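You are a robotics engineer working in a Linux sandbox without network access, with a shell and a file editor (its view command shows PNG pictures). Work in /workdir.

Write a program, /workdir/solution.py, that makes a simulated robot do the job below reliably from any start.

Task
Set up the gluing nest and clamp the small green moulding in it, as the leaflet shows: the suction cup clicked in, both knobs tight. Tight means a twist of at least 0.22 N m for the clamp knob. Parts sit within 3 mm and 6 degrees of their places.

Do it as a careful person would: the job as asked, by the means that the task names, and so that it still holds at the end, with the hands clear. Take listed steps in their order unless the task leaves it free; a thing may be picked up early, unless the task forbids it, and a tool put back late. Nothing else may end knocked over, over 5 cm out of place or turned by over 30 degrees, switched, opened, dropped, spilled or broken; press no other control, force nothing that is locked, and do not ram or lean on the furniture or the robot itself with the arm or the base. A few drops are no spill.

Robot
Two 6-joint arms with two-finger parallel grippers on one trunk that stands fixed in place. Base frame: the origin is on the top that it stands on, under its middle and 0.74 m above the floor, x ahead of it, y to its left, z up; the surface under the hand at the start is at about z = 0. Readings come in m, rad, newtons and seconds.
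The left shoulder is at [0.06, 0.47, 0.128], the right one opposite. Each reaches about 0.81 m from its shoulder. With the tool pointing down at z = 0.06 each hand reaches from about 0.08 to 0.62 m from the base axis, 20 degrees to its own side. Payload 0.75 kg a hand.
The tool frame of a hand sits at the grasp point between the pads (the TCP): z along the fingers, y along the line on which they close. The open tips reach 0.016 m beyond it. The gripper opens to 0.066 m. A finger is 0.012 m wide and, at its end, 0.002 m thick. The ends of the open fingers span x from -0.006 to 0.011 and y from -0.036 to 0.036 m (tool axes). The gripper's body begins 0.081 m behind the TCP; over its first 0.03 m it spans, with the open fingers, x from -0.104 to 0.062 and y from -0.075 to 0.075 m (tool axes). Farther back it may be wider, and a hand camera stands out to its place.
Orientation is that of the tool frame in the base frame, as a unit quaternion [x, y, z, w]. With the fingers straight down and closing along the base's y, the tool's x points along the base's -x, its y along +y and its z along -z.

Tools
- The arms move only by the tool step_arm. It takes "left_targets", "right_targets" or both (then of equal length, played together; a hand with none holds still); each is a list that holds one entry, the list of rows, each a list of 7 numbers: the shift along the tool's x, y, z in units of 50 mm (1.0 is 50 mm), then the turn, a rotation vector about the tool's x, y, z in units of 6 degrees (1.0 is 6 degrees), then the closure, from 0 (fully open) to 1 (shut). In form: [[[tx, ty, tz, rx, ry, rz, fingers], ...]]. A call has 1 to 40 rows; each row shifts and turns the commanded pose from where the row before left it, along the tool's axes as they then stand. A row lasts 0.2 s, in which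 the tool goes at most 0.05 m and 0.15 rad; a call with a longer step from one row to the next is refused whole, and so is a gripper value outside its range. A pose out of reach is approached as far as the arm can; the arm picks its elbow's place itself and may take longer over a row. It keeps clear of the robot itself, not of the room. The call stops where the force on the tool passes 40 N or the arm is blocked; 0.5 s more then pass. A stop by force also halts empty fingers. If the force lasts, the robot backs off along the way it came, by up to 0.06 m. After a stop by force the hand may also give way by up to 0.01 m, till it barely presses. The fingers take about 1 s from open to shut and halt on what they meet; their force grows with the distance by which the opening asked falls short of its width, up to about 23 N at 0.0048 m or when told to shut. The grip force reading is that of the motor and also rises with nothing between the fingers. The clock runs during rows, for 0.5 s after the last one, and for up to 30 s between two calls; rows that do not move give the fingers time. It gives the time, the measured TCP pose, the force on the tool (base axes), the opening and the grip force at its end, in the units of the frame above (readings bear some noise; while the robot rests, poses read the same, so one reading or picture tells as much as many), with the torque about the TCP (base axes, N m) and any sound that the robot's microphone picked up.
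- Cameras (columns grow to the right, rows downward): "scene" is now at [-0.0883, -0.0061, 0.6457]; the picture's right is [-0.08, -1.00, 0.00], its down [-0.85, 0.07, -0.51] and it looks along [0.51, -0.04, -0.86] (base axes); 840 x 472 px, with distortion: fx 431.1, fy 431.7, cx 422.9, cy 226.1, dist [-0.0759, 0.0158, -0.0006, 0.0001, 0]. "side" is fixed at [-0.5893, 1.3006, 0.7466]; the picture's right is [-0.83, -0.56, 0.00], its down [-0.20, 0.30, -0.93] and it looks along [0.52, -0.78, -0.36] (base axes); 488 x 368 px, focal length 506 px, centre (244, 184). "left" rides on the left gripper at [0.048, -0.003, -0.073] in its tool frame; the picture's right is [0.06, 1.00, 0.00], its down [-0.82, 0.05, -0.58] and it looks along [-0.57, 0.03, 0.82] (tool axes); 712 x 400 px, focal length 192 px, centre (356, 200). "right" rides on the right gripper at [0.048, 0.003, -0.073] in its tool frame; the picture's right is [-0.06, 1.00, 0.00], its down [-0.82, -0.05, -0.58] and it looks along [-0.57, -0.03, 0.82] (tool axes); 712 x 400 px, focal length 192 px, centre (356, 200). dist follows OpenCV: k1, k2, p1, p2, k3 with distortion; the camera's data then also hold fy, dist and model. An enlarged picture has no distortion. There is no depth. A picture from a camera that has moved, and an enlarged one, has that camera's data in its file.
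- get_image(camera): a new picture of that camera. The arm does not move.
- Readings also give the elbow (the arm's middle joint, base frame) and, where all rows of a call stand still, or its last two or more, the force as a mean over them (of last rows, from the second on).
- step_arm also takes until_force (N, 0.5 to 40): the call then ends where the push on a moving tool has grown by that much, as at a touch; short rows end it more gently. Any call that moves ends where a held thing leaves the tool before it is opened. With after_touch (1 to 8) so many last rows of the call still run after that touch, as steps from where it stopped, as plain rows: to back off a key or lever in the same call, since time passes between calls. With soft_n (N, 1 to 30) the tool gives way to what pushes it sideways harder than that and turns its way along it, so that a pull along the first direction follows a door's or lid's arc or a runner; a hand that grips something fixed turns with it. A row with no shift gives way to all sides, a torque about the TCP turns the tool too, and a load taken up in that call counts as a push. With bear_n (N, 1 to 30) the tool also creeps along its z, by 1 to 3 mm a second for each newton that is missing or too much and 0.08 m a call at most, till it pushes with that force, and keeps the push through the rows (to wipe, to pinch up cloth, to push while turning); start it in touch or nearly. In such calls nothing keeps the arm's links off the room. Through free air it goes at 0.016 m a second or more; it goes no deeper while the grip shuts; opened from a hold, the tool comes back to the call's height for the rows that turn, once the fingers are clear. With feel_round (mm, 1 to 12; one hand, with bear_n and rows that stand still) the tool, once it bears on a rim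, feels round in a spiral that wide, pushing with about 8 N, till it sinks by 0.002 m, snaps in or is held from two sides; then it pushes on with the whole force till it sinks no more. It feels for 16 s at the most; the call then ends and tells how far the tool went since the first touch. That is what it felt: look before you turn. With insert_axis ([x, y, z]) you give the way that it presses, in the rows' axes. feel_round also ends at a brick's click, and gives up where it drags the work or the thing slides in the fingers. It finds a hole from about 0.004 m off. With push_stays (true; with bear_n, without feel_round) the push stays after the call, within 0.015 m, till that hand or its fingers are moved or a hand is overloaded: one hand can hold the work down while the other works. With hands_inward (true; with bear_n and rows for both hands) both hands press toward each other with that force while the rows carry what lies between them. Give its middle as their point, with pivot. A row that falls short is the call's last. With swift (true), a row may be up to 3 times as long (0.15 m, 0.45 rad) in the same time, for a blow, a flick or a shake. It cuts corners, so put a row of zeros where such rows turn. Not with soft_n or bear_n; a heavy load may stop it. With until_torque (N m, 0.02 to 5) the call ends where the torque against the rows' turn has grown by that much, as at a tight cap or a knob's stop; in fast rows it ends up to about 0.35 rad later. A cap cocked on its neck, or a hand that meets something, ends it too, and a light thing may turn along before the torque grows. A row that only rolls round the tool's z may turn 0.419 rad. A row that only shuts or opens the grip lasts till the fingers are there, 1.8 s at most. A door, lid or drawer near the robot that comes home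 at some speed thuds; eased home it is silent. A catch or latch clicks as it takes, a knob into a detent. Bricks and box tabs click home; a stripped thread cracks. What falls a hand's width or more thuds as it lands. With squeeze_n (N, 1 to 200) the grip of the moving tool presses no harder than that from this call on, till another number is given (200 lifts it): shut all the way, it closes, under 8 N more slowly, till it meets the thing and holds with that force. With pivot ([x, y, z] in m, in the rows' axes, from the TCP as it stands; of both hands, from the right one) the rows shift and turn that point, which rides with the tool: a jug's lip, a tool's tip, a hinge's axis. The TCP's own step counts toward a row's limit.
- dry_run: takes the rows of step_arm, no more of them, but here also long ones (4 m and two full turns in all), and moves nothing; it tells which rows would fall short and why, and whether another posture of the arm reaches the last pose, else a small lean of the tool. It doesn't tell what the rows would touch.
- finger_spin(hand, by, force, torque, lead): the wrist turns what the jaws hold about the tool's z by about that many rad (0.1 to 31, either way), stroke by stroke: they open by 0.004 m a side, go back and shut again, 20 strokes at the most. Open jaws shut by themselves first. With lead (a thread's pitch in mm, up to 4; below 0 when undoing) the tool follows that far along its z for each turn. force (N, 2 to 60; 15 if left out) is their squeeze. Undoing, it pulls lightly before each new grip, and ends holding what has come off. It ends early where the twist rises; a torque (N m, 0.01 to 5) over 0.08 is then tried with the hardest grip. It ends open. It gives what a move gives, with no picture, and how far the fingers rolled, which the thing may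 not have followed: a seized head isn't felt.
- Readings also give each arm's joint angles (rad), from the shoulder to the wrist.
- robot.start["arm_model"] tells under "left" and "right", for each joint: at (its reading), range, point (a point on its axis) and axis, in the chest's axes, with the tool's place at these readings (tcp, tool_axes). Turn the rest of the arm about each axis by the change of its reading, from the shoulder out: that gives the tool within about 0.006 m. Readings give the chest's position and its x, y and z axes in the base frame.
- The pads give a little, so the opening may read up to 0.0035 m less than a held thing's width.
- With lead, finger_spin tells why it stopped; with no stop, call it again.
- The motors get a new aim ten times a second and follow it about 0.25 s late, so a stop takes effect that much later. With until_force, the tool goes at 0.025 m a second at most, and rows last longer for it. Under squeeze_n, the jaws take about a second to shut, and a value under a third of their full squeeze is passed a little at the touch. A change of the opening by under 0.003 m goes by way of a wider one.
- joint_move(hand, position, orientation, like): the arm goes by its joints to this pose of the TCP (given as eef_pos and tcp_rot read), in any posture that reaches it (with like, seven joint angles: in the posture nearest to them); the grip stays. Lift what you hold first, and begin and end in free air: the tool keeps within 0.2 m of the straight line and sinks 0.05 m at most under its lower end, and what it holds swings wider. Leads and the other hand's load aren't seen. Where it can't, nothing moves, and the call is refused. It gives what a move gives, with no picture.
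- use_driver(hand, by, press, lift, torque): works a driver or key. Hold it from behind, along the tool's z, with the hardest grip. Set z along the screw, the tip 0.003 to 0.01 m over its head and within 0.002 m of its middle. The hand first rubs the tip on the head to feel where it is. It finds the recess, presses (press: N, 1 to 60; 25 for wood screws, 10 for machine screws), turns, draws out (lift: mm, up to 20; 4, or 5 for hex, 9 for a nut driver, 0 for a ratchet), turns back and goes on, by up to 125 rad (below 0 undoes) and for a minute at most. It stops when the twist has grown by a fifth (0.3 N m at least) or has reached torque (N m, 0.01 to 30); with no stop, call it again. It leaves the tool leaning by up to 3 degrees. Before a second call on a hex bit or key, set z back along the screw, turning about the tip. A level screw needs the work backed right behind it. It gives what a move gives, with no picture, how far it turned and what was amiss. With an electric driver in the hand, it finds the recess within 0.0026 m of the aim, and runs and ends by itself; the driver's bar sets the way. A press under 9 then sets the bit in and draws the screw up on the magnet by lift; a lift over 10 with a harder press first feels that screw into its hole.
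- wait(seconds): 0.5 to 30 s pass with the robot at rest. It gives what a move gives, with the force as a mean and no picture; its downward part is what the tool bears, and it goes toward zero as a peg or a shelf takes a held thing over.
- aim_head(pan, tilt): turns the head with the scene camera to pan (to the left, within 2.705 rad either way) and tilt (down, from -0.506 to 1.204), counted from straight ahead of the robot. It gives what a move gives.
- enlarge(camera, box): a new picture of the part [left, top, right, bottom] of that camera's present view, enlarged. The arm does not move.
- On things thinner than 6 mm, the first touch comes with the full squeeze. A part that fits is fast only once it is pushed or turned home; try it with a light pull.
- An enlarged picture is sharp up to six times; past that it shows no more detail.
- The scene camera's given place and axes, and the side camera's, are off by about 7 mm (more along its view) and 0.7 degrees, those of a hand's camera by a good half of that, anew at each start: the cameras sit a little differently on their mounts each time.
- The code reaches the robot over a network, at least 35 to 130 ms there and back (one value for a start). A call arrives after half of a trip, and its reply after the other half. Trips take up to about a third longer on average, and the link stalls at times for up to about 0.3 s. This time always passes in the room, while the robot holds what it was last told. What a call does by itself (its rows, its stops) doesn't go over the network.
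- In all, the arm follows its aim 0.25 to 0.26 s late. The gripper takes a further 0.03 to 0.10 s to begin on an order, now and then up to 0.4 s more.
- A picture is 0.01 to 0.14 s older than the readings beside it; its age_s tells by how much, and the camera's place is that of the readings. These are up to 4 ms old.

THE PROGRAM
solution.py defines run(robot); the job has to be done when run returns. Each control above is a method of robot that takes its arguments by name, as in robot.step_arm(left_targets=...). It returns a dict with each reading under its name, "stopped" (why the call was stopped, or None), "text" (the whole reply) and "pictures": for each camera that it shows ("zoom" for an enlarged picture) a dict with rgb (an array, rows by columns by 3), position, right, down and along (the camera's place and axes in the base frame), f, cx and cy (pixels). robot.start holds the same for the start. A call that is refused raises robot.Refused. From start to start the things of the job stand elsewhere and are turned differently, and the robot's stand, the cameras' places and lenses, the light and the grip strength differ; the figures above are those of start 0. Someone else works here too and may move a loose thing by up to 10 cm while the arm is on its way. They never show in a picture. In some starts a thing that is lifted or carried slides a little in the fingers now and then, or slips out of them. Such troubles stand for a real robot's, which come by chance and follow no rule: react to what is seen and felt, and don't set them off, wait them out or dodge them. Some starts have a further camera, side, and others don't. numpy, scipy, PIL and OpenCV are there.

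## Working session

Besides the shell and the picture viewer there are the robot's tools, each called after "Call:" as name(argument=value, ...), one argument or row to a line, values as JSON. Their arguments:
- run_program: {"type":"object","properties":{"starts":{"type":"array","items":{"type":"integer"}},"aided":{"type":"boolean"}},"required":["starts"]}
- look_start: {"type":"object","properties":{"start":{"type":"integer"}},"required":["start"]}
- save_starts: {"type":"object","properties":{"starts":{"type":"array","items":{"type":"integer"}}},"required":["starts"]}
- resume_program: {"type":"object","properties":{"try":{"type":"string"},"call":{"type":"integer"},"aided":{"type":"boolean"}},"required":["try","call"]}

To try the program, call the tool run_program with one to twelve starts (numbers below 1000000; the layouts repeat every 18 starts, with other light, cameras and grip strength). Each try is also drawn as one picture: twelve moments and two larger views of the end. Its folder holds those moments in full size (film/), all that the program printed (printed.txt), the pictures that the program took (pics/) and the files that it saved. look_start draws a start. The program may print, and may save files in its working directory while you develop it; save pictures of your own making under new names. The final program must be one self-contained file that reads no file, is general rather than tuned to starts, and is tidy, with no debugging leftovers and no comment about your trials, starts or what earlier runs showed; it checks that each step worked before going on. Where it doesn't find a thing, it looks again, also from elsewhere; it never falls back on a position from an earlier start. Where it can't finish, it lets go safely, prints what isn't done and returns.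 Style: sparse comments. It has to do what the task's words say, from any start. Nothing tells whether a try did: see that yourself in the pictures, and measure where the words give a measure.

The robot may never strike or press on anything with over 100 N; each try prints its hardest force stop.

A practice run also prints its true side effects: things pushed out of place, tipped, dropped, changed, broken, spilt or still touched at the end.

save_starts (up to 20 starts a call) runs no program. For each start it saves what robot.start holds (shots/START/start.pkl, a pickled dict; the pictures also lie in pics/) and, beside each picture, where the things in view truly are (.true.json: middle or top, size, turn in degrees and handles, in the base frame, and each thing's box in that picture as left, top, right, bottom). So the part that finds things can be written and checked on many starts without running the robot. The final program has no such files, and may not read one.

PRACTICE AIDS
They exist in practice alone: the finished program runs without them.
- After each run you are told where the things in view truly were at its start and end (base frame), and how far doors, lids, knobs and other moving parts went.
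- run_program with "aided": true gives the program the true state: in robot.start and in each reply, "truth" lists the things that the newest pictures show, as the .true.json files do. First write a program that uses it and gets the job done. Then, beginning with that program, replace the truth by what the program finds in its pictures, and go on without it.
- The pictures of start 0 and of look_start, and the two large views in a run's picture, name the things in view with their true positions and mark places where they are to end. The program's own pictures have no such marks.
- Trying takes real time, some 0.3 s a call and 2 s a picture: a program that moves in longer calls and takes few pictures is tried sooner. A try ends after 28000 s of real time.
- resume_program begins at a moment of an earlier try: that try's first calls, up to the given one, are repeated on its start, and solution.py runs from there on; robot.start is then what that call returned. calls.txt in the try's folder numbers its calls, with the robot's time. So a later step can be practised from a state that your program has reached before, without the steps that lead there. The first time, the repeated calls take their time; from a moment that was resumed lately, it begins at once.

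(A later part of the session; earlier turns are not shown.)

```bash
cd /workdir && cat src/a_geom.py src/e_arm.py
```

```text
"""Sets up the gluing nest and clamps the moulding in it, in the order of the leaflet."""
import heapq
import itertools

import cv2
import numpy as np
from scipy.spatial.transform import Rotation

MM = 1e-3
DEG = np.pi / 180
RNG = np.random.default_rng(0)
norm = np.linalg.norm


# Geometry: poses are 4 x 4 matrices, twists are (shift, rotation vector).

def rotv(v):
    a = float(norm(v))
    if a < 1e-12:
        return np.eye(3)
    x, y, z = np.asarray(v) / a
    K = np.array([[0, -z, y], [z, 0, -x], [-y, x, 0]])
    return np.eye(3) + np.sin(a) * K + (1 - np.cos(a)) * K @ K


def rot_x(a):
    c, s = np.cos(a), np.sin(a)
    return np.array([[1, 0, 0], [0, c, -s], [0, s, c]])


def rot_y(a):
    c, s = np.cos(a), np.sin(a)
    return np.array([[c, 0, s], [0, 1, 0], [-s, 0, c]])


def rot_z(a):
    c, s = np.cos(a), np.sin(a)
    return np.array([[c, -s, 0], [s, c, 0], [0, 0, 1]])


def frame(R=None, p=None):
    T = np.eye(4)
    if R is not None:
        T[:3, :3] = R
    if p is not None:
        T[:3, 3] = p
    return T


def inv(T):
    return frame(T[:3, :3].T, -T[:3, :3].T @ T[:3, 3])


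def apply(T, P):
    return np.asarray(P) @ T[:3, :3].T + T[:3, 3]


def shifted(T, d):
    return frame(T[:3, :3], T[:3, 3] + d)


def raised(T, height):
    return shifted(T, [0, 0, height])


def twist(x):
    return frame(rotv(x[3:]), x[:3])


def untwist(T):
    return np.r_[T[:3, 3], Rotation.from_matrix(T[:3, :3]).as_rotvec()]


def adjoint(T):
    R, p = T[:3, :3], T[:3, 3]
    return np.block([[R, np.cross(p, R.T).T], [np.zeros((3, 3)), R]])


def between(A, B, u):
    turn = untwist(inv(A) @ B)[3:]
    return frame(A[:3, :3] @ rotv(turn * u), A[:3, 3] + u * (B[:3, 3] - A[:3, 3]))


def angle(a, b):
    return float(np.arctan2(norm(np.cross(a, b)), np.dot(a, b)))


def spread(mm, deg):
    return np.diag(np.r_[np.broadcast_to(mm, 3) * MM, np.broadcast_to(deg, 3) * DEG] ** 2)


def spread_at(T, about, mm, deg):
    """A spread given along the axes of the frame `about`, as seen from the pose T."""
    A = adjoint(inv(T) @ about)
    return A @ spread(mm, deg) @ A.T


DOWN = np.diag([-1.0, 1.0, -1.0])
UP = np.array([0.0, 0.0, 1.0])


# The arms. "Read" joints are the motors'; true poses come from them through the fitted errors.

UPPER_ARM, FOREARM, HAND, CRANK = 0.30585, 0.30, 0.1997, 0.1959
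JOINT_LOW = np.array([-2.6, -1.7, 0.5, -1.9, 0.3, -2.95])
JOINT_HIGH = np.array([2.6, 1.15, 2.95, 1.9, 2.12, 2.95])
ERROR_SIZES = np.r_[np.array([12, 12, 5]) * MM, np.array([0.5, 0.5, 1.2]) * DEG,
                    np.array([0.6, 0.4, 0.3, 2.7, 1.5, 3.5]) * DEG, np.array([3, 3, 4]) * MM, np.full(3, 0.25 * DEG)]
ROW_UNITS = np.repeat([0.05, 6 * DEG], 3)
REVERSAL_COSTS = np.array([0.15, 1.5, 0.6, 0.15, 0.2, 0.05])


class Trouble(Exception):
    """A step went wrong; it may be tried again."""


class Arm(Camera):
    def __init__(self, robot, name):
        super().__init__(robot, name)
        self.side = 1 if name == 'left' else -1
        self.shoulder = np.array([0.06, 0.47 * self.side, 0.128])
        self.signs = np.array([-self.side, 1, 1, -self.side, 1, -self.side])
        self.errors, self.cov = np.zeros(18), np.diag(ERROR_SIZES ** 2)
        self.sightings, self.tip_fit, self.sounds = [], None, ''
        self.bias, self.slack = np.zeros(6), np.zeros(6)
        self.take(robot.start)
        self.command, self.closure, self.adrift = self.q.copy(), 0.0, False
        self.lens = inv(self.forward(self.q)) @ given_pose(robot.start['pictures'][name])

    def links(self, q):
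        turn = rot_z(q[0])
        elbow = self.shoulder + turn @ rot_y(q[1] + CRANK)[:, 2] * UPPER_ARM
        fore = turn @ rot_y(q[1] + q[2])
        return elbow, elbow + fore[:, 2] * FOREARM, fore @ rot_z(q[3]) @ rot_y(q[4]) @ rot_z(q[5])

    def forward(self, q):
        _, wrist, R = self.links(q)
        return frame(R, wrist + R[:, 2] * HAND)

    def inverse(self, T):
        """Joint angles for a pose or a stack of poses."""
        x, y, z = np.moveaxis(T[..., :3, 3] - T[..., :3, 2] * HAND - self.shoulder, -1, 0)
        bend = np.arccos(np.clip((x * x + y * y + z * z - UPPER_ARM ** 2 - FOREARM ** 2) / (2 * UPPER_ARM * FOREARM), -1, 1))
        waist = np.arctan2(y, x)
        lean = np.arctan2(np.hypot(x, y), z) - np.arctan2(FOREARM * np.sin(bend), UPPER_ARM + FOREARM * np.cos(bend))
        fore = Rotation.from_euler('ZY', np.c_[np.ravel(waist), np.ravel(lean + bend)]).as_matrix()
        M = fore.swapaxes(1, 2).reshape(T.shape[:-2] + (3, 3)) @ T[..., :3, :3]
        return np.stack([waist, lean - CRANK, bend + CRANK, np.arctan2(M[..., 1, 2], M[..., 0, 2]),
                         np.arccos(np.clip(M[..., 2, 2], -1, 1)), np.arctan2(M[..., 2, 1], -M[..., 2, 0])], -1)

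    def true_pose(self, q, errors=None):
        e = self.errors if errors is None else errors
        return shifted(twist(e[:6]) @ shifted(self.forward(q + e[6:12]), -self.shoulder), self.shoulder)

    def joints_for(self, T):
        e = self.errors
        return self.inverse(frame(p=self.shoulder) @ inv(twist(e[:6])) @ frame(p=-self.shoulder) @ T) - e[6:12]

    def camera_pose(self, q, errors=None):
        e = self.errors if errors is None else errors
        return self.true_pose(q, e) @ self.lens @ twist(e[12:])

    @property
    def pose(self):
        return self.true_pose(self.q)

    @property
    def viewpoint(self):
        return self.camera_pose(self.q)

    def take(self, reply):
        q = np.array(reply[self.name + '_joint angles'])[[0, 1, 3, 4, 5, 6]] * self.signs
        p = self.forward(q)[:3, 3]
        J = np.array([self.forward(q + d)[:3, 3] - p for d in np.eye(6) * 1e-5]).T / 1e-5
        self.q = q + J.T @ np.linalg.solve(J @ J.T + 0.05 * np.eye(3), np.array(reply[self.name + '_eef_pos']) - p)
        self.width = reply[self.name + '_width']
        self.push, self.twist = reply[self.name + '_contact_force'][2], reply[self.name + '_ft_torque'][2]
        self.sounds += str(reply.get('heard', ''))

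    def blockers(self, pose=None):
        pose = self.pose if pose is None else pose
        return [(FINGERS[side], pose @ frame(p=[0, side * self.width / 2, 0])) for side in (1, -1)]

    # Calibration

    def camera_spread(self, T):
        """How unsure the pose T is as seen from the hand's camera."""
        seen = inv(self.camera_pose(self.q)) @ T
        J = np.array([untwist(inv(seen) @ inv(self.camera_pose(self.q, self.errors + d)) @ T) for d in np.eye(18) * 1e-5]).T / 1e-5
        return J @ self.cov @ J.T

    def doubt(self, T):
        """How unsure the hand's true place would be at T."""
        q = self.joints_for(T)
        J = np.array([self.true_pose(q, self.errors + d)[:3, 3] - T[:3, 3] for d in np.eye(18) * 1e-4]).T / 1e-4
        return np.trace(J @ self.cov @ J.T)

    def learn_fingertips(self):
        view = self.look(apply(self.pose, [0, 0, 0.004]), 0.03)
        fit = locate(view, fingertip_edges(self.width), self.pose, spread(4, 0.4), rounds=2)
        say('  tips', self.name, fit.share, fit.count)  #dev
        if fit.share > 0.6:
            self.tip_fit = inv(view.pose) @ fit.pose, weights(fit.info, 0.3, 0.3)
        return fit.share > 0.6

    def learn_plate(self, plate, blockers):
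        view = self.look()
        cov = self.camera_spread(plate) + spread(0.7, 0.15)
        fit = locate(view, PLATE, plate, cov, blockers + self.blockers(), rounds=1 if len(self.sightings) > 3 else 3)
        before = self.pose  #dev
        if fit.share > 0.55 and fit.count > 100:
            self.sightings.append((self.q.copy(), inv(view.pose) @ fit.pose, weights(fit.info, 0.25, 0.06)))
            self.fit_errors(plate)
        say('  plate', self.name, fit.share, fit.count, 'moved', (self.pose[:3, 3] - before[:3, 3]) * 1e3)  #dev

    def fit_errors(self, plate):
        def misfits(e):
            rows = [W @ untwist(inv(seen) @ inv(self.camera_pose(q, e)) @ plate) for q, seen, W in self.sightings]
            if self.tip_fit:
                rows.append(self.tip_fit[1] @ untwist(inv(self.tip_fit[0]) @ inv(self.lens @ twist(e[12:]))))
            return np.array(rows)

        for k in range(3 if len(self.sightings) < 7 else 1):
            r = misfits(self.errors)
            J = np.array([(misfits(self.errors + d) - r).ravel() for d in np.eye(18) * 1e-6]).T / 1e-6
            trust = np.repeat(1 / (1 + (r ** 2).sum(1) / 25), 6) if k or len(self.sightings) >= 7 else np.ones(r.size)
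            self.cov = np.linalg.inv(J.T @ (J * trust[:, None]) + np.diag(ERROR_SIZES ** -2))
            self.errors = self.errors - self.cov @ (J.T @ (r.ravel() * trust) + self.errors / ERROR_SIZES ** 2)

    # Motion

    def play(self, rows, **options):
        """Runs rows, and tells whether a twist stopped them. After any other stop the robot's aim is only roughly known."""
        for k in range(0, len(rows), 40):
            targets = [[[*map(float, row), self.closure] for row in rows[k:k + 40]]]
            reply = self.robot.step_arm(**{self.name + '_targets': targets}, **options)
            self.take(reply)
            stopped = reply['stopped'] or 'out of reach' * ('out of reach' in reply['text'])
            if 'torque grew' in stopped:
                self.command[5] = self.q[5]
                return True
            if stopped:
                self.slack, self.adrift = np.zeros(6), True
                self.command = self.q + self.lead(self.q, self.slack)
                raise Trouble('the %s arm was stopped (%s)' % (self.name, stopped))
        return False

    def send(self, commands, rest=0):
        """Runs through commanded joint angles, a row each or more."""
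        rows, last = [], self.forward(self.command)
        for goal in map(self.forward, commands):
            step, start = untwist(inv(last) @ goal), last
            n = int(max(norm(step[:3]) / 0.049, norm(step[3:]) / 0.148)) + 1
            for k in range(1, n + 1):
                T = between(start, goal, k / n)
                rows.append(untwist(inv(last) @ T) / ROW_UNITS)
                last = T
        self.command = np.array(commands[-1])
        self.play(rows + [np.zeros(6)] * rest)

    def roll(self, turn, rest=0, **options):
        n = int(abs(turn) / 0.41) + 1
        self.command[5] += turn
        return self.play([np.eye(6)[5] * turn / n / ROW_UNITS] * n + [np.zeros(6)] * rest, **options)

    def lead(self, q, slack):
        """How far each joint's aim must lie beyond it against sag and friction, by the way it moves."""
        load = UPPER_ARM * np.sin(q[1] + CRANK) + 0.6 * FOREARM * np.sin(q[1] + q[2])
        sag = np.array([0, -73 * load, -3.5, 0, 0, 0])
        friction = np.array([2.5, 9 + 27 * max(load, 0), 6, 2, 3.5, 2.2])
        return self.bias + (sag + slack * friction) * 1e-3

    def run(self, path, rest=0, free=True):
        """Follows read joint angles."""
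        at, slack, aim, commands, moved = self.q, self.slack, self.command, [], np.zeros(6, bool)
        for q in path:
            moves = np.abs(q - at) > 0.5e-3
            slack, before = np.where(moves, np.sign(q - at), slack), slack
            if not commands and (slack != before)[1:3].any():
                commands += [np.where(moves, at + self.lead(at, 0.9 * slack + 0.1 * before), aim)] * 2
            at, moved = np.where(moves, q, at), moved | moves
            aim = np.where(moves, at + self.lead(at, slack), aim)
            commands.append(aim)
        self.send(commands, rest)
        note('run', self.name, at=at, q=self.q, slack=slack, old=self.slack, play=self.bias, cmd=self.command, free=free, n=len(commands))  #dev
        self.slack = slack
        if free:
            self.bias = np.clip(self.bias + 0.6 * moved * (at - self.q), -0.02, 0.02)

    def spared(self, T, point):
        """Joint angles that bring the point nearly to T without turning joints back for a trifle."""
        q = self.joints_for(T)
        step = q - self.q
        reversing = np.flatnonzero((step * self.slack < 0) & (np.abs(step) < 0.012))
        at = T @ frame(p=point)
        J = np.array([untwist(shifted(self.true_pose(q + d) @ frame(p=point), -at[:3, 3]) @ frame(at[:3, :3].T))
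                      for d in np.eye(6) * 1e-5]).T / 1e-5 / np.array([0.7 * MM] * 2 + [2 * MM] + [0.7 * DEG] * 3)[:, None]
        best = np.inf, q
        for held in itertools.chain(*(itertools.combinations(reversing, n) for n in range(len(reversing) + 1))):
            change, free = -step, ~np.isin(range(6), held)
            change[free] = np.linalg.lstsq(J[:, free], -J[:, ~free] @ change[~free], rcond=None)[0]
            cost = norm(J @ change) ** 2 + REVERSAL_COSTS @ ((step + change) * self.slack < -0.5e-3)
            if cost < best[0]:
                best = cost, q + change
        return best[1]

    def glide(self, T, step=12 * MM, point=PINCH, rest=1, free=True):
        """Moves along a straight line."""
        start = self.pose
        d = untwist(inv(start) @ T)
        n = int(max(norm(d[:3]) / step, norm(d[3:]) / (8 * step))) + 1
        path = np.array([self.joints_for(between(start, T, k / n)) for k in range(1, n + 1)])
        if ((path < JOINT_LOW - 0.07) | (path > JOINT_HIGH + 0.07)).any():
            raise Trouble('out of the %s arm\'s reach' % self.name)
        end = self.spared(T, point)
        path += np.outer(np.arange(1, n + 1) / n, end - path[-1])
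        path[:, np.abs(end - self.q) < 0.5e-3] = self.q[np.abs(end - self.q) < 0.5e-3]
        self.run(path, rest, free)

    def miss(self, T, point=PINCH):
        """Sideways and upward error of a point that rides with the tool."""
        d = apply(self.pose, point) - apply(T, point)
        return norm(d[:2]), d[2]

    def sink(self, T, point=PINCH, side=0.8 * MM):
        """Comes down to just over T in ever shorter steps, which keep the joints' friction on one side."""
        for _ in range(8):
            off, height = self.miss(T, point)
            note('sink', off=off, height=height)  #dev
            if off < side and -2 * MM < height < 2 * MM:
                break
            side += 0.08 * MM
            if height > 2 * MM:
                self.glide(raised(T, height * 0.3 if height > 5 * MM else 0), 5 * MM, point)
            else:
                self.glide(raised(T, height - 0.7 * MM if height > -1 * MM else 0.002), 5 * MM, point)

    def jaws(self, opening, rest=1):
        self.closure = float(np.clip(1 - opening / FULL_OPENING, 0, 1))
        self.play([np.zeros(6)] * rest)

    def jump(self, T):
        """Goes to a pose by the robot's own joint move."""
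        q = self.joints_for(T)
        read = self.forward(q)
        like = np.insert(q * self.signs, 2, 0).tolist()
        self.take(self.robot.joint_move(hand=self.name, position=read[:3, 3].tolist(), like=like,
                                        orientation=Rotation.from_matrix(read[:3, :3]).as_quat().tolist()))
        self.command, self.slack, self.adrift = q, np.zeros(6), False


def weights(info, mm, deg):
    """The root of an information matrix, with a floor under the errors."""
    return np.linalg.cholesky(np.linalg.inv(np.linalg.inv(info + np.eye(6)) + spread(mm, deg))).T
```

```bash
cd /workdir && cat src/f_parts.py src/g_plan.py
```

```text
class Kind:
    """A sort of part: its shape, the turns that map it on itself, how it can rest and where it can be gripped."""

    def __init__(self, name, shape, grips, entry, is_round=True, flips=(), lying=()):
        self.name, self.shape, self.is_round, self.entry = name, shape, is_round, entry * MM
        self.height = shape.points[:, 2].max()
        self.centre = np.array([0, 0, self.height / 2])
        self.inner = shape.middle + 0.7 * (shape.points - shape.middle)
        self.twins = [np.eye(4)] + [frame(R, self.centre - R @ self.centre) for R in flips]
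        self.rests = [frame(R, [0, 0, -(shape.points @ R[2]).min()]) for R in (np.eye(3), *lying)]
        self.grasps = []
        for point, turn, width, cost in grips:
            for roll, tilt in itertools.product([0] if is_round else [0, np.pi], np.arange(-170, 181, 10) * DEG):
                R = rot_z(turn * DEG + roll) @ DOWN @ rot_y(tilt)
                grasp = Grasp(frame(R, np.array(point) * MM - R @ PINCH), width * MM, cost)
                if min(gap(f, T, shape, np.eye(4)) for f, T in fingers_at(grasp.pose, grasp.width)) > -0.9 * MM:
                    self.grasps.append(grasp)

    def variants(self, T):
        """All poses that put the part where T does."""
        turns = np.arange(0, 360, 15) * DEG if self.is_round else [0]
        if self.is_round and abs(T[2, 2]) < 0.95:
            level = np.arctan2(T[2, 1], T[2, 0])
            turns = [level + k * np.pi + d * DEG for k in (0, 1) for d in (0, -12, 12)]
        return np.array([T @ frame(rot_z(a)) @ twin for a in turns for twin in self.twins])

    def nearest(self, T, like):
        """The pose that puts the part where T does and is turned the most as `like` is."""
        poses = [T @ twin for twin in self.twins]
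        if self.is_round:
            turns = [P[:3, :3].T @ like[:3, :3] for P in poses]
            poses = [P @ frame(rot_z(np.arctan2(R[1, 0] - R[0, 1], R[0, 0] + R[1, 1]))) for P, R in zip(poses, turns)]
        return max(poses, key=lambda P: np.trace(P[:3, :3].T @ like[:3, :3]))

    def apart(self, A, B):
        """Distance and angle between two poses of the part."""
        A = self.nearest(A, B)
        return norm(apply(A, self.centre) - apply(B, self.centre)), norm(untwist(inv(A) @ B)[3:])

    def sits(self, T, goal):
        shift, turn = self.apart(T, goal)
        return shift < (0.012 if self is KNOB else 0.003) and turn < 6 * DEG


class Grasp:
    def __init__(self, pose, width, cost):
        self.pose, self.width, self.cost = pose, width, cost


class Part:
    def __init__(self, kind, pose):
        self.kind, self.pose, self.seat, self.fast = kind, pose, None, kind not in (CUP, KNOB)

    @property
    def centre(self):
        return apply(self.pose, self.kind.centre)

    @property
    def body(self):
        return self.kind.shape, self.pose


def fingers_at(T, opening):
    return [(FINGERS[side], T @ frame(p=[0, side * opening / 2, 0])) for side in (1, -1)]


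def gap(a, A, b, B, reach=0.03):
    """The room between the shapes a and b at the poses A and B, up to `reach`."""
    if norm(apply(A, a.middle) - apply(B, b.middle)) > a.radius + b.radius + reach:
        return reach
    rel, least = inv(B) @ A, reach
    for points, solid in ((apply(rel, a.points), b), (apply(inv(rel), b.points), a)):
        points = points[((points > solid.low - reach) & (points < solid.high + reach)).all(1)]
        if len(points):
            least = min(least, solid.distance(points).min())
    return least


HALF_TURNS = rot_x(np.pi), rot_y(np.pi), rot_z(np.pi)
CUP = Kind('suction cup', cup_shape(), [((0, 0, 31), 0, 26, 0)], 0, lying=[rot_y(80.2 * DEG), rot_y(np.pi)])
BLOCK = Kind('rest block', block_shape(), [((0, 0, 20), 0, 16, 0), ((0, 0, 20), 90, 40, 0.2)], 12, False, HALF_TURNS,
             [rot_x(np.pi / 2), rot_y(np.pi / 2)])
PIN = Kind('nest pin', pin_shape(), [((0, 0, 32), 0, 14.3, 0), ((0, 0, 40), 0, 14.3, 0.3)], 0, lying=[rot_y(99.4 * DEG)])
MOULDING = Kind('moulding', moulding_shape(), [((0, 0, 11), a, 18, 0) for a in range(0, 180, 15)], 42.5, False)
SPACER = Kind('spacer', spacer_shape(), [((0, 0, 23), 0, 20, 0)], 65.7, True, HALF_TURNS[1:2], [rot_y(np.pi / 2)])
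ASKEW = [((x, 0, 6), turn, 24, 3) for x in (15, -20) for turn in (12, -12)]
STRAP = Kind('strap', strap_shape(), [((3, 0, 6), 0, 22, 0), ((3, 0, 9), 0, 22, 0.8)] + ASKEW, 65.7, False, HALF_TURNS[:1],
             [rot_x(np.pi / 2)])
WASHER = Kind('washer', washer_shape(), [((0, 0, 3), 0, 24, 0), ((0, 0, 4.2), 0, 24, 0.5)], 65.7, True, HALF_TURNS[1:2])
KNOB = Kind('knob', knob_shape(), [((-2.8, 0, 14), 0, 35, 0)], 65.7, lying=[rot_y(np.pi), rot_y(np.pi / 2)])


def seat(x, y, z, turn=0):
    return frame(rot_z(turn * DEG), np.array([x, y, z]) * MM)


# The leaflet's steps: a kind and its seats on the plate.
STEPS = [(CUP, [seat(0, 0, -12)]),
         (BLOCK, [seat(0, 48, 0), seat(0, -48, 0)]),
         (PIN, [seat(42, -45, -15), seat(-42, -45, -15), seat(-42, 45, -15)]),
         (MOULDING, [seat(0, 0, 32)]),
         (SPACER, [seat(0, 90, 0), seat(0, -90, 0)]),
         (STRAP, [seat(0, 90, 35, -90), seat(0, -90, 35, 90)]),
         (WASHER, [seat(0, 90, 47), seat(0, -90, 47)]),
         (KNOB, [seat(0, 90, 52), seat(0, -90, 52)])]


FOREARM_SHAPE = Shape().lathe(0, 0, [(38, -30), (38, 330)], 25).finish()
TRUNK = [(POST, np.eye(4)), (ARM_BASE, seat(60, 470, 0)), (ARM_BASE, seat(60, -470, 0))]
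TAKE_RISE, GIVE_RISE = 0.05, 0.016
HARDEST, STOPOVER = 14.0, 5.0


class Room:
    """What stands where, and ways through it."""

    def __init__(self, plate, rack, holder, leaflet, table):
        self.plate, self.holder, self.table = plate, holder, table
        self.parts, self.hints, self.phantoms, self.failures = [], [], [], []
        far_edge = apply(inv(plate), table)[:, 0].max()
        self.stands = [(PLATE, plate), (RACK, rack), (HOLDER, holder)]
        self.furniture = [(LEAFLET, leaflet), (WALL, plate @ frame(p=[far_edge, 0, -PLATE_TOP]))]

    def bodies(self, without=None):
        return self.stands + self.furniture + TRUNK + self.blockers(without)

    def lacks(self, kind):
        return len(dict(STEPS)[kind]) - sum(part.kind is kind for part in self.parts)

    def add(self, kind, T):
        """Notes a part that was seen, unless it is one too many or the place is taken."""
        inner = apply(T, kind.inner)
        taken = any((shape.distance(apply(inv(P), inner)) < 0).mean() > 0.25 for shape, P in self.bodies())
        if self.lacks(kind) and not taken:
            self.parts.append(Part(kind, T))

    def is_on_plate(self, part):
        return (np.abs(apply(inv(self.plate), part.centre)[:2]) < PLATE.high[:2]).all()

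    def decks(self):
        """The things that a part may rest on, with the heights of their tops."""
        flat = self.stands + [part.body for part in self.parts if part.kind is MOULDING]
        return [(shape, T, apply(T, shape.skin[0])[:, 2].max()) for shape, T in flat]

    def spots(self, view, uv, height):
        """Where the middle of a part may be that is seen at a pixel and lies so high over its support."""
        def depth(shape, T, z, p):
            return -shape.distance(apply(inv(T), [[p[0], p[1], z - MM]]))[0]

        low = view.ground(uv, height)[0]
        spots = [low] * all(depth(shape, T, z, low) < 0 or shape is not PLATE for shape, T, z in self.decks())
        for shape, T, z in self.decks():
            p = view.ground(uv, z + height)[0]
            spots += [p] * int(depth(shape, T, z, p) > -4 * MM)
        return spots or [low]

    def blockers(self, without=None):
        return [part.body for part in self.parts if part is not without]

    def clearance(self, bodies, without=None, reach=0.03):
        others = self.bodies(without)
        centres = np.array([apply(T, shape.middle) for shape, T in others])
        radii = np.array([shape.radius for shape, _ in others])
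        least = reach
        for shape, T in bodies:
            for k in np.flatnonzero(norm(centres - apply(T, shape.middle), axis=1) < radii + shape.radius + least):
                least = min(least, gap(shape, T, *others[k], max(least, 0)))
        return least

    def arm_clearance(self, arm, q, reach=0.03):
        elbow, wrist, _ = arm.links(q)
        axis = (wrist - elbow) / FOREARM
        fore = frame(rotv(np.cross(UP, axis) * angle(UP, axis) / norm(axis[:2])), elbow)
        palm = arm.true_pose(q)
        return min(self.clearance([(PALM, palm), (FOREARM_SHAPE, fore)], reach=reach), lowest(PALM, palm))

    def room_cost(self, arm, T, rise, width, part):
        """The cost of the hand's tightness on its way down to T, and how far the jaws may open there."""
        floor = min(lowest(*finger) for finger in fingers_at(T, width))
        if floor < -2.5 * MM:
            return np.inf, None
        palm = min(self.arm_clearance(arm, arm.joints_for(raised(T, h)), 0.02) for h in (0, rise))
        best = np.inf, None
        for spare, cost in ((0.016, 0), (0.009, 0.4), (0.005, 1.5)) * int(palm > 0.006):
            opening = min(width + spare, FULL_OPENING)
            fingers = fingers_at(T, opening) + fingers_at(T, width) + fingers_at(raised(T, 0.015), opening)
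            free = self.clearance(fingers, part, 0.008)
            if free > -2.5 * MM:
                own = min(0.012, *(own_clearance(arm, arm.joints_for(raised(T, h)), opening) for h in (0, rise / 2, rise)))
                cost += 2 * (1 - free / 0.008) ** 2 + 2 * (1 - palm / 0.02) ** 2 + 3 * (1 - own / 0.012) ** 2
                best = min(best, (cost + 2.5 * max(1 - free / MM, 0) + 2.5 * max(0.5 - floor / MM, 0), opening))
            if best[0] < 0.4:
                break
        return best

    def best_pose(self, arm, part, grasp, poses, rise, limit=HARDEST):
        """Of some poses of the part, the one at which a grasp works best: its cost, the pose and the jaws' opening."""
        hands = poses @ grasp.pose
        best, costs = (limit, None, None), pose_costs(arm, hands, rise)
        for T in self.failures:
            alike = np.exp(4 * ((hands[:, :3, :3] * T[:3, :3]).sum((1, 2)) - 3))
            costs += alike * (norm(hands[:, :3, 3] - T[:3, 3], axis=1) < 0.025)
        for k in np.argsort(costs):
            if costs[k] >= best[0] - 0.05:
                break
            extra, opening = self.room_cost(arm, hands[k], rise, grasp.width, part)
            if costs[k] + extra < best[0]:
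                best = costs[k] + extra, poses[k], opening
        return best

    def plan(self, arms, part, start, goal, rise, limit=HARDEST, plumb=False):
        """The best way to take the part at `start` and set it down at `goal` in one grasp."""
        kind, best = part.kind, None
        starts, goals = kind.variants(start), kind.variants(goal)
        grasps = [grasp for grasp in kind.grasps if not plumb or grasp.pose[2, 2] < -0.999]
        held = np.array([grasp.pose for grasp in grasps])[:, None]
        options = []
        for arm in arms:
            takes, gives = pose_costs(arm, starts @ held, TAKE_RISE).min(1), pose_costs(arm, goals @ held, rise).min(1)
            options += [(grasp.cost + take + give, give, arm, grasp) for grasp, take, give in zip(grasps, takes, gives)]
        for bound, give, arm, grasp in sorted(options, key=lambda option: option[0]):
            if bound >= limit - 0.05:
                break
            take, taken, opening = self.best_pose(arm, part, grasp, starts, TAKE_RISE, limit - give - grasp.cost)
            if taken is not None:
                give, given, _ = self.best_pose(arm, part, grasp, goals, rise, limit - take - grasp.cost)
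                if given is not None:
                    limit = grasp.cost + take + give
                    best = Plan(limit, arm, part, grasp, taken, opening, goal)
        return best

    def free_spots(self, arms, part):
        """Clear places on the table: one handy for each arm, and two that both reach."""
        spots = np.array(list(itertools.product(np.arange(0.06, 0.5, 0.02), np.arange(-0.4, 0.41, 0.02), [0.01])))
        room = np.min([shape.distance(apply(inv(T), spots)) for shape, T in self.bodies(part)], 0) - part.kind.shape.radius
        reach = np.array([norm(spots[:, :2] - arm.shoulder[:2], axis=1) for arm in arms])
        tight = np.where(room > 0.012, np.maximum(0.07 - room, 0), np.inf) + 0.3 * np.maximum(0.2 - norm(spots, axis=1), 0)
        shared = tight + np.maximum(reach.max(0) - 0.5, 0)
        chosen = [(tight + 0.3 * np.abs(r - 0.33)).argmin() for r in reach] + [shared.argmin()]
        chosen.append((shared + (norm(spots - spots[chosen[-1]], axis=1) < 0.1)).argmin())
        return spots[chosen] * [1, 1, 0]

    def stopovers(self, arms, part):
        """Poses in which the part can be left on the table."""
        kind = part.kind
        for spot, rest in itertools.product(self.free_spots(arms, part), kind.rests):
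            for a in [0] if kind.is_round and abs(rest[2, 2]) > 0.95 else np.arange(0, 360, 30) * DEG:
                yield frame(rot_z(a), spot) @ shifted(rest, -apply(rest, kind.centre) * [1, 1, 0])

    def next_move(self, arms, parts, goal, rise):
        """The move that best brings one of the parts to its seat: straight there, or to the table for a new grasp."""
        kind = parts[0].kind
        plans = [self.plan(arms, part, part.pose, goal, rise, plumb=kind is KNOB) for part in parts]
        best = min(filter(None, plans), key=lambda plan: plan.cost, default=None)
        limit = best.cost - STOPOVER if best else 2 * HARDEST
        for part in parts if limit > 0 else []:
            for T in self.stopovers(arms, part):
                shaky = 4 * (kind in (PIN, CUP) and T[2, 2] > 0.95)
                first = self.plan(arms, part, part.pose, T, GIVE_RISE, min(limit - shaky, HARDEST))
                second = first and self.plan(arms, part, T, goal, rise, min(limit - shaky - first.cost, HARDEST), kind is KNOB)
                if second:
                    best, limit = first, first.cost + second.cost + shaky
        for part in parts if best is None else []:
            plans = [self.plan(arms, part, part.pose, T, GIVE_RISE) for T in self.stopovers(arms, part)]
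            best = best or min(filter(None, plans), key=lambda plan: plan.cost - 20 * plan.goal[2, 2], default=None)
        return best

    def route(self, arm, goal, load=None):
        """Joint angles along a free way to the pose `goal`."""
        ends = [arm.q, arm.joints_for(goal)]
        if (ends[1] < JOINT_LOW - 0.05).any() or (ends[1] > JOINT_HIGH + 0.05).any():
            raise Trouble('out of the %s arm\'s reach' % arm.name)
        part, held = load or (None, None)

        def room_at(q):
            T, opening = arm.true_pose(q), max(arm.width, (1 - arm.closure) * FULL_OPENING)
            bodies = fingers_at(T, opening) + ([(part.kind.shape, T @ held)] if part else [])
            return min(self.clearance(bodies, part, 0.02), self.arm_clearance(arm, q, 0.02),
                       own_clearance(arm, q, opening) + 0.005, *(lowest(*b) for b in bodies))

        def detour(q, rise, draw, swing=0.0):
            T = raised(arm.true_pose(q), rise)
            out = T[:3, 3] - T[:3, 2] * HAND - arm.shoulder
            span = norm(out[:2])
            radius = min(max(span - draw, min(span, 0.22)), np.sqrt(max(0.585 ** 2 - out[2] ** 2, 0.01)))
            q = arm.joints_for(shifted(T, np.r_[out[:2], 0] * (radius / span - 1)))
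            q[0] += swing
            if draw > 0.2:
                q[3:5] = 0, np.pi - q[1] - q[2]
            return np.clip(q, JOINT_LOW, JOINT_HIGH)

        def length(a, b):
            return max(norm(arm.forward(a)[:3, 3] - arm.forward(b)[:3, 3]) / 0.035, np.abs(b - a).max() / 0.13)

        def is_free(a, b, growth):
            along = np.linspace(a, b, int(1.6 * length(a, b)) + 2)[1:]
            for q in along[np.argsort(np.arange(len(along)) % 4, kind='stable')[::-1]]:
                needed = min(0.019, *(room + growth * norm(arm.true_pose(q)[:3, 3] - p) for room, p in tight))
                if room_at(q) < needed:
                    return False
            return True

        def explore(growth):
            queue, came = [(0, 0, 0, None)], {}
            while queue and 1 not in came:
                _, cost, k, parent = heapq.heappop(queue)
                if k not in came and (parent is None or is_free(nodes[parent], nodes[k], growth)):
                    came[k] = parent
                    for j in set(range(len(nodes))) - set(came):
                        total = cost + length(nodes[k], nodes[j]) + 1
                        heapq.heappush(queue, (total + length(nodes[j], nodes[1]), total, j, k))
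            return came

        tight = [(room_at(q) - 2.5 * MM, arm.true_pose(q)[:3, 3]) for q in ends]
        stages = [*itertools.product((0.04, 0.11, 0), (0.06, 0.15, 0)), (-0.012, 0.09), (0.1, 0.25), (0.2, 0.25),
                  (0.02, 0.04, 0.2), (0.02, 0.04, -0.2)]
        nodes = ends + [detour(q, *stage) for q in ends for stage in stages if any(stage)]
        came = next((came for came in map(explore, (0.15, 0.02)) if 1 in came), None)
        if came is None:
            raise Trouble('there is no free way for the %s arm' % arm.name)
        path, k = [], 1
        while k:
            a, b = nodes[came[k]], nodes[k]
            path, k = [*np.linspace(a, b, int(length(a, b)) + 2)[1:], b] + path, came[k]
        return path


class Plan:
    def __init__(self, cost, arm, part, grasp, start, opening, goal):
        self.cost, self.arm, self.part, self.grasp = cost, arm, part, grasp
        self.start, self.opening, self.goal = start, opening, goal


def pose_costs(arm, T, rise):
    """How awkward it is for the arm to come down to each of the poses from `rise` above, the room aside."""
    down, lean = -T[..., 2, 2], np.abs(T[..., 2, 1])
    cost = np.where((down > 0.42) & (lean < 0.25), (np.arccos(down.clip(-1, 1)) / (32 * DEG)) ** 2 + 8 * lean, np.inf)
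    for height in (0, rise):
        q = arm.joints_for(frame(p=[0, 0, height]) @ T)
        spare = np.minimum(q - JOINT_LOW, JOINT_HIGH - q)
        cost = cost + np.where(spare > 0, 6 * np.maximum(0.3 - spare, 0) ** 2, np.inf).sum(-1)
        cost = cost + 0.01 * q[..., 5] ** 2 + 15 * np.maximum(0.9 - q[..., 2], 0) ** 2
    return cost


def own_clearance(arm, q, opening):
    T = arm.forward(q)
    return KEEP_OUT.distance(np.vstack([apply(P, shape.points) for shape, P in [(PALM, T)] + fingers_at(T, opening)])).min()


def lowest(shape, T):
    return (shape.points @ T[2, :3]).min() + T[2, 3]
```

```bash
cd /workdir && cat src/i_job.py
```

```text
CUP_PUSH = 24.0
KNOB_TWIST, KNOB_SWING, KNOB_PITCH, KNOB_RUN = 0.37, 2.7, 1.25 * MM, 8 * MM


def park_pose(arm):
    return frame(DOWN, [0.25, 0.5 * arm.side, 0.25])


class Job:
    def __init__(self, robot):
        self.robot, self.head, self.room = robot, Head(robot), None
        self.arms = [Arm(robot, 'left'), Arm(robot, 'right')]
        self.busy = self.load = self.grip = self.last_seen = self.trouble = None

    def attempt(self, step, *arguments):
        try:
            step(*arguments)
            return True
        except (Trouble, self.robot.Refused) as trouble:
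            say('TROUBLE', step.__name__, trouble)  #dev
            self.trouble = Trouble(str(trouble))
            return False

    # Getting to know the room and the arms

    def survey(self):
        def look_round(pan, tilt):
            self.head.aim(pan, tilt)
            self.room = find_room(self.head)

        for arm in self.arms:
            arm.jump(park_pose(arm))
        if not any(self.attempt(look_round, *aim) for aim in ((0, 1.05), (0.08, 0.97), (-0.08, 1.12), (0, 1.02))):
            raise self.trouble
        find_parts(self.room, self.head)
        for arm in self.arms:
            self.calibrate(arm)
        self.hunt([kind for kind, _ in STEPS])

    def is_roomy(self, arm, T):
        return pose_costs(arm, T, 0) < 4 and self.room.arm_clearance(arm, arm.joints_for(T)) > 0.025

    def calibrate(self, arm):
        """Looks at the plate from where the hand's true place is the least sure."""
        plate, poses = self.room.plate, []
        for _ in range(600):
            p = apply(plate, [RNG.uniform(-0.12, 0.04), arm.side * RNG.uniform(-0.08, 0.18), RNG.uniform(0.11, 0.15)])
            to = plate[:3, 3] - p
            turn, tilt, lean = RNG.uniform(-1, 1, 3) * [1.2, 0.5, 0.2]
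            T = frame(rot_z(np.arctan2(to[1], to[0]) + turn) @ DOWN @ rot_y(tilt) @ rot_x(lean), p)
            x, y, z = apply(inv(arm.camera_pose(arm.joints_for(T))), plate[:3, 3])
            if len(poses) < 25 and abs(x) < 0.9 * z and abs(y) < 0.55 * z and self.is_roomy(arm, T):
                poses.append(T)
        while not (arm.tip_fit or arm.learn_fingertips()) or len(arm.sightings) < 4:
            if not poses:
                raise Trouble('the %s hand\'s camera could not be calibrated' % arm.name)
            poses.sort(key=arm.doubt)
            if self.attempt(self.travel, arm, poses.pop()):
                arm.learn_plate(plate, self.room.blockers())

    def lookout(self, spot):
        """Brings a hand's camera to where it sees a spot, and looks for parts from there."""
        options = []
        for arm, turn, back in itertools.product(self.arms, np.arange(0, 360, 20) * DEG, (0.04, 0.1, 0.16, 0.22)):
            T = frame(rot_z(turn) @ DOWN, np.r_[spot[:2], 0.13] - rot_z(turn)[:, 0] * back)
            options.append((pose_costs(arm, T, 0) + 6 * back + RNG.uniform(0, 0.8) + 0.3 * (arm is not self.busy), arm, T))
        for _, arm, T in sorted(options, key=lambda option: option[0]):
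            eye = arm.camera_pose(arm.joints_for(T))[:3, 3]
            hidden = any(shape.hides(apply(inv(P), [spot]), apply(inv(P), eye))[0] for shape, P in self.room.furniture + TRUNK)
            if not hidden and self.is_roomy(arm, T):
                self.travel(arm, T)
                return find_parts(self.room, arm)

    def hunt(self, kinds):
        """Looks for lacking parts: where one seemed to be or was last seen, with the head, then all over the table."""
        room, near, followed = self.room, self.last_seen, []
        spots = [*apply(room.furniture[0][1], [(0.1, 0.26, 0.02), (0.1, -0.26, 0.02)]),
                 *apply(room.plate, [(x, y, 0) for x in (0.15, -0.06) for y in (0.28, 0, -0.28)])]
        if near is not None:
            spots = [near * [1, 1, 0] + [0, 0, 0.03], None, *sorted(spots, key=lambda spot: norm(spot - near))]
        while spots and any(map(room.lacks, kinds)):
            room.hints.sort(key=lambda hint: -hint[1].merit())
            fresh = [fit.pose[:3, 3] for kind, fit in room.hints
                     if room.lacks(kind) and all(norm(fit.pose[:3, 3] - spot) > 0.04 for spot in followed)]
            if fresh and len(followed) < 4:
                followed.append(fresh[0])
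                spots.insert(0, fresh[0] * [1, 1, 0] + [0, 0, 0.03])
            spot = spots.pop(0)
            say('HUNT', [kind.name for kind in kinds if room.lacks(kind)], spot)  #dev
            if spot is not None:
                self.attempt(self.lookout, spot)
            elif self.attempt(self.park):
                find_parts(room, self.head)
        for kind, fit in sorted(room.hints, key=lambda hint: -hint[1].merit()):
            if kind in kinds:
                room.add(kind, fit.pose)
        room.hints = []

    # Moving about

    def travel(self, arm, T):
        if self.busy is not arm:
            self.park()
        self.busy = arm
        if arm.adrift:
            arm.jump(raised(arm.pose, 0.008))
        arm.run(self.room.route(arm, T, self.load), rest=2)

    def park(self):
        if self.busy:
            self.travel(self.busy, park_pose(self.busy))
            self.busy = None

    def hand_clearance(self, arm, height):
        """The room round the fingers and their load, were they so much higher."""
        T, (part, held) = raised(arm.pose, height), self.load or (None, None)
        bodies = fingers_at(T, arm.width) + ([(part.kind.shape, T @ held)] if part else [])
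        return min(self.room.clearance(bodies, part), *(lowest(*body) for body in bodies))

    def rise(self, arm, height):
        """Lifts the hand by so much, and farther till it and its load are clear."""
        start = arm.pose
        while height < 0.09 and self.hand_clearance(arm, height) < 8 * MM:
            if self.room.arm_clearance(arm, arm.joints_for(raised(start, height + 0.01))) < 4 * MM:
                break
            height += 0.01
        if height > 0.015:
            arm.glide(raised(start, 0.012), 4 * MM, rest=0)
        if height > 0:
            arm.glide(raised(start, height), rest=2)

    # Taking

    def lose(self, part, why):
        self.room.parts.remove(part)
        self.load, self.last_seen = None, part.centre
        raise Trouble('the %s %s' % (part.kind.name, why))

    def sight(self, arm, part):
        """Finds a part anew with the hand's camera."""
        room, kind = self.room, part.kind
        view = arm.look(part.centre, kind.shape.radius + 0.015)
        groups = itertools.chain([[part.pose] * 2], guesses(room, kind, view, view.pixel(part.centre)))
        fit = identify(room, view, kind, groups, room.stands + room.blockers(part) + arm.blockers(), 4, part)
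        say('  sight', kind.name, fit.share, fit.count, np.array(kind.apart(fit.pose, part.pose)) * [1e3, 57.3], 'z', fit.pose[2, 3] * 1e3, fit.pose[2, 2])  #dev
        note('fit', 'sight', kind.name, cam=view.pose, prior=part.pose, fit=fit.pose)  #dev
        if fit.merit() < LIKELY:
            room.phantoms.append(part)
            self.lose(part, 'is not where it was')
        part.pose = kind.nearest(fit.pose, part.pose)

    def reach(self, plan):
        """Comes down on a part and shuts the jaws."""
        room, arm, part, grasp = self.room, plan.arm, plan.part, plan.grasp
        arm.closure = 1 - plan.opening / FULL_OPENING
        self.travel(arm, raised(plan.start @ grasp.pose, TAKE_RISE))
        part.pose = plan.start
        self.sight(arm, part)
        T, (shift, turn) = part.pose @ grasp.pose, part.kind.apart(part.pose, plan.start)
        opening = room.room_cost(arm, T, TAKE_RISE, grasp.width, part)[1]
        if shift > 0.012 or turn > 15 * DEG or opening is None:
            raise Trouble('the %s lies otherwise than planned' % part.kind.name)
        arm.closure = 1 - opening / FULL_OPENING
        arm.glide(raised(T, 0.03))
        arm.sink(T, side=MM)
        arm.jaws(0, 5)
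        say('  width', arm.width * 1e3, 'of', grasp.width * 1e3, 'miss', np.array(arm.miss(T)) * 1e3)  #dev

    def take(self, plan):
        arm, part = plan.arm, plan.part
        self.reach(plan)
        held = inv(arm.pose) @ part.pose
        held[1, 3] -= apply(held @ plan.grasp.pose, PINCH)[1]
        self.load, self.grip = (part, held), plan.grasp.width
        self.rise(arm, 0.04)
        self.examine(arm)

    def examine(self, arm):
        """Checks that the load is still held, and measures how."""
        part, held = self.load
        kind, pinch = part.kind, arm.pose @ frame(p=PINCH)
        T = part.pose = arm.pose @ held
        if arm.width < 0.004:
            self.lose(part, 'is not in the hand')
        view = arm.look(part.centre, kind.shape.radius + 0.012)
        for mm, deg in (([2, 0.7, 2], [1.5, 5, 3]), ([5, 1, 5], [3, 14, 6]), ([8, 2, 8], [8, 30, 15])):
            cov = spread_at(T, pinch, mm, deg) + spread(0, [0, 0, 11 * (kind is KNOB)])
            fit = locate(view, kind.shape, T, cov, arm.blockers() + self.room.stands[:1], rounds=2)
            say('  in hand', fit.share, fit.count, untwist(inv(pinch) @ kind.nearest(fit.pose, T) @ inv(T) @ pinch) * [1e3, 1e3, 1e3, 57, 57, 57], 'w', arm.width * 1e3)  #dev
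            note('fit', 'inhand', kind.name, cam=view.pose, prior=T, fit=fit.pose)  #dev
            if fit.share > 0.62 and fit.count > 18:
                part.pose = kind.nearest(fit.pose, T)
                self.load = part, inv(arm.pose) @ part.pose
                return
        raise Trouble('the %s sits badly in the hand' % kind.name)

    # Setting down

    def best_turn(self, arm, goal, rise):
        part, held = self.load
        return self.room.best_pose(arm, part, Grasp(inv(held), self.grip, 0), part.kind.variants(goal), rise, 2 * HARDEST)

    def bring(self, arm, goal, entry):
        """Carries the load to over a goal. Returns the opening for letting go there."""
        _, goal, opening = self.best_turn(arm, goal, entry + GIVE_RISE)
        if goal is None:
            raise Trouble('the %s cannot be set down as it is held' % self.load[0].kind.name)
        self.travel(arm, raised(goal @ inv(self.load[1]), entry + GIVE_RISE))
        return opening

    def let_go(self, arm, opening):
        arm.jaws(opening, 4)
        self.load = None
        self.rise(arm, 0.045)

    def set_down(self, arm, goal):
        opening = self.bring(arm, goal, 0)
        self.examine(arm)
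        part, held = self.load
        part.pose = part.kind.nearest(goal, part.pose)
        T, point = part.pose @ inv(held), apply(held, part.kind.centre)
        arm.sink(raised(T, 3 * MM), point, 2 * MM)
        arm.glide(raised(T, -MM), 2 * MM, point, free=False)
        self.let_go(arm, opening)

    def put_aside(self, arm):
        self.rise(arm, 0)
        stopovers = self.room.stopovers(self.arms, self.load[0])
        self.set_down(arm, min(stopovers, key=lambda T: self.best_turn(arm, T, GIVE_RISE)[0]))

    def put_here(self, arm):
        """Lowers the load onto whatever is under it."""
        part = self.load[0]
        depth = next(depth for depth in np.arange(0, 0.6, 0.002) if self.hand_clearance(arm, -depth) < MM)
        self.attempt(arm.glide, raised(arm.pose, -depth), 5 * MM)
        part.pose = arm.pose @ self.load[1]
        self.let_go(arm, arm.width + 0.016)

    def recover(self):
        """Frees the working hand after a trouble."""
        for step in (self.put_aside, self.put_here):
            if self.load:
                self.attempt(step, self.busy)
        if self.busy:
            if 0.004 < self.busy.width and self.busy.closure == 1:
                self.busy.jaws(self.busy.width + 0.01, 4)
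            self.attempt(self.rise, self.busy, 0)

    # Fitting

    def lower(self, arm, T, foot, step):
        """Tells whether the load gets down to T. The joints' friction may hold it up as well as a contact."""
        aim = T
        for _ in range(3):
            arm.glide(aim, step, foot, free=False)
            lag = arm.miss(T, foot)[1]
            say('  lower', (apply(arm.pose, foot) - apply(T, foot)) * 1e3, 'ang', untwist(arm.pose @ inv(T))[3:] / DEG, 'F', arm.push)  #dev
            if lag < 3 * MM or arm.push > 7:
                break
            aim = raised(aim, MM - lag)
        return lag < 4.5 * MM

    def insert(self, arm, goal, entry):
        """Lowers the load onto its seat, which it first meets `entry` above. Returns the opening for letting go."""
        room, part = self.room, self.load[0]
        kind = part.kind
        heights = [KNOB_RUN] if kind is KNOB else [entry - 8 * MM] + [4 * MM] * int(entry > 0.016) + [-MM]
        for _ in range(4):
            opening = self.bring(arm, goal, entry)
            arm.learn_plate(room.plate, room.blockers(part) + [(kind.shape, arm.pose @ self.load[1])])
            self.examine(arm)
            goal, held = kind.nearest(goal, part.pose), self.load[1]
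            T, foot = goal @ inv(held), held[:3, 3]
            arm.sink(raised(T, entry + 3.5 * MM), foot)
            if all(self.lower(arm, raised(T, h), foot, (4 if 0 < h < entry - 0.016 else 2) * MM) for h in heights):
                self.examine(arm)
                shift, turn = kind.apart(part.pose, raised(goal, max(heights[-1], 0)))
                say('  placed', shift * 1e3, turn / DEG)  #dev
                if shift < 3 * MM and turn < 6 * DEG:
                    return opening
            say('  BLOCKED')  #dev
            room.failures.append(T)
            arm.glide(raised(T, entry + GIVE_RISE), 5 * MM, foot, rest=2)
            self.examine(arm)
        raise Trouble('the %s does not go onto its seat' % kind.name)

    def click_in(self, arm, cup):
        """Presses ever harder till the cup is heard to snap, or has borne far more than that takes."""
        start = arm.pose
        for _ in range(16):
            cup.fast = 'snap' in arm.sounds or arm.push > CUP_PUSH
            if cup.fast or arm.miss(start)[1] < -6 * MM:
                break
            arm.send([arm.inverse(raised(arm.forward(arm.command), -3 * MM))], 2)
            say('  press', arm.push, arm.sounds)  #dev
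        arm.send([arm.q + arm.lead(arm.q, arm.slack)], 2)

    def press_cup(self, plan):
        arm, cup, R = plan.arm, plan.part, (plan.start @ plan.grasp.pose)[:3, :3]
        T = frame(R, apply(cup.pose, [0, 0, CUP.height]) - R @ PINCH)
        arm.closure, arm.sounds = 1.0, ''
        self.travel(arm, raised(T, 0.03))
        arm.sink(raised(T, 8 * MM))
        arm.glide(T, 2 * MM, free=False)
        self.click_in(arm, cup)
        self.let_go(arm, 0.04)

    def knob_height(self, arm, knob, goal):
        view, prior = arm.look(knob.centre, 0.04), raised(goal, 3 * MM)
        fit = locate(view, KNOB.shape, prior, spread([1, 1, 4], [1.5, 1.5, 11]), arm.blockers(), rounds=3)
        say('  knob', fit.share, fit.count, (fit.pose[:3, 3] - goal[:3, 3]) * 1e3, fit.pose[2, 2])  #dev
        note('fit', 'knob', 'knob', cam=view.pose, prior=prior, fit=fit.pose)  #dev
        if fit.merit() < 0.4:
            self.lose(knob, 'is not seen on its stud')
        return fit.pose[2, 3] - goal[2, 3]

    def regrip(self, arm, knob, roll):
        """Opens, rolls back and comes back over the knob's axis."""
        arm.jaws(0.046)
        arm.roll(roll - arm.q[5])
        T = frame(rot_z(np.arctan2(-arm.pose[1, 0], -arm.pose[0, 0])) @ DOWN, apply(knob.pose, [0, 0, 0.026]))
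        off, height = arm.miss(T)
        say('  regrip', off * 1e3, height * 1e3, arm.twist)  #dev
        if off > 1.5 * MM or abs(height) > 2.5 * MM:
            arm.glide(T, 3 * MM)

    def screw_down(self, arm, knob, goal):
        """Turns the gripped knob stroke by stroke till it bears, then tightens it."""
        self.load, height, idle = None, max(knob.pose[2, 3] - goal[2, 3], 0), [0.03]
        for _ in range(18):
            if arm.width < 0.028:
                self.lose(knob, 'is not in the hand')
            start = arm.q[5]
            bears = arm.roll(KNOB_SWING - start, until_torque=0.12)
            say('  stroke', arm.q[5] - start, arm.twist, 'w', arm.width * 1e3, bears)  #dev
            idle += [] if bears else [arm.twist]
            height = max(height - KNOB_PITCH * (arm.q[5] - start) / (2 * np.pi), 0)
            knob.pose = raised(goal, height)
            self.regrip(arm, knob, -1.0 if bears else -KNOB_SWING)
            if bears:
                height = self.knob_height(arm, knob, goal)
            arm.jaws(0)
            if bears and height < 2 * MM:
                return self.tighten(arm, knob, np.clip(np.median(idle), 0, 0.12) + KNOB_TWIST)
            if bears:
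                arm.roll(-1.5, until_torque=0.4)
        raise Trouble('the knob does not run down its stud')

    def tighten(self, arm, knob, twist):
        while arm.width > 0.028 and arm.command[5] < KNOB_SWING and not knob.fast:
            arm.roll(np.clip(twist - arm.twist, 0.05, 0.2), rest=3)
            knob.fast = arm.twist > twist
            say('  tighten', arm.q[5], arm.twist, 'of', twist, 'w', arm.width * 1e3)  #dev

    def advance(self, kind, place):
        """Does the next thing toward filling a seat."""
        room = self.room
        goal, entry = room.plate @ place, kind.entry - place[2, 3]
        self.hunt([kind])
        loose = [part for part in room.parts if part.kind is kind and part.seat is None]
        if not loose:
            raise Trouble('no %s was found' % kind.name)
        part = next((part for part in loose if kind.sits(part.pose, goal)), None)
        if part and part.fast:
            part.pose, part.seat = kind.nearest(goal, part.pose), place
            return
        strays = [part for part in loose if room.is_on_plate(part)]
        plan = room.next_move(self.arms, [part] if part else strays or loose, goal, entry + GIVE_RISE)
        if plan is None or part and plan.goal is not goal:
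            raise Trouble('no grasp was found for the %s' % kind.name)
        say('PLAN', kind.name, plan.arm.name, plan.cost, 'from', plan.part.centre * 1e3, 'direct' if plan.goal is goal else plan.goal[:3, 3] * 1e3, 'tilt', np.degrees(np.arccos(-(plan.start @ plan.grasp.pose)[2, 2].clip(-1, 1))), 'open', plan.opening * 1e3)  #dev
        try:
            (self.fasten if part else self.move)(plan, goal, entry)
        except Trouble:
            room.failures.append(plan.start @ plan.grasp.pose)
            raise

    def move(self, plan, goal, entry):
        arm, part = plan.arm, plan.part
        self.take(plan)
        if plan.goal is not goal:
            return self.set_down(arm, plan.goal)
        arm.sounds = ''
        opening = self.insert(arm, goal, entry)
        if part.kind is CUP:
            self.click_in(arm, part)
        if part.kind is KNOB:
            self.screw_down(arm, part, goal)
        part.pose = part.kind.nearest(goal, part.pose)
        self.let_go(arm, opening)
        self.sight(arm, part)

    def fasten(self, plan, goal, entry):
        """Makes a cup or a knob fast that already sits on its seat."""
        if plan.part.kind is CUP:
            self.press_cup(plan)
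        else:
            self.reach(plan)
            self.screw_down(plan.arm, plan.part, goal)
            self.let_go(plan.arm, 0.05)
        self.sight(plan.arm, plan.part)

    def fill(self, kind, place):
        for _ in range(12):
            if not self.attempt(self.advance, kind, place):
                self.recover()
            if any(part.seat is place for part in self.room.parts):
                return
        raise self.trouble or Trouble('the %s does not stay on its seat' % kind.name)


def run(robot):
    robot = Spy(robot)  #dev
    job = Job(robot)
    left = [(kind, place) for kind, places in STEPS for place in places]
    try:
        job.survey()
        while left:
            job.fill(*left[0])
            left.pop(0)
    except (Trouble, robot.Refused) as trouble:
        print('Stopped: %s. Not fitted: %s.' % (trouble, ', '.join(kind.name for kind, _ in left)))
    except Exception:  #dev
        say(traceback.format_exc()); print(traceback.format_exc()[-400:])  #dev
    job.attempt(job.park)
    dump()  #dev
```

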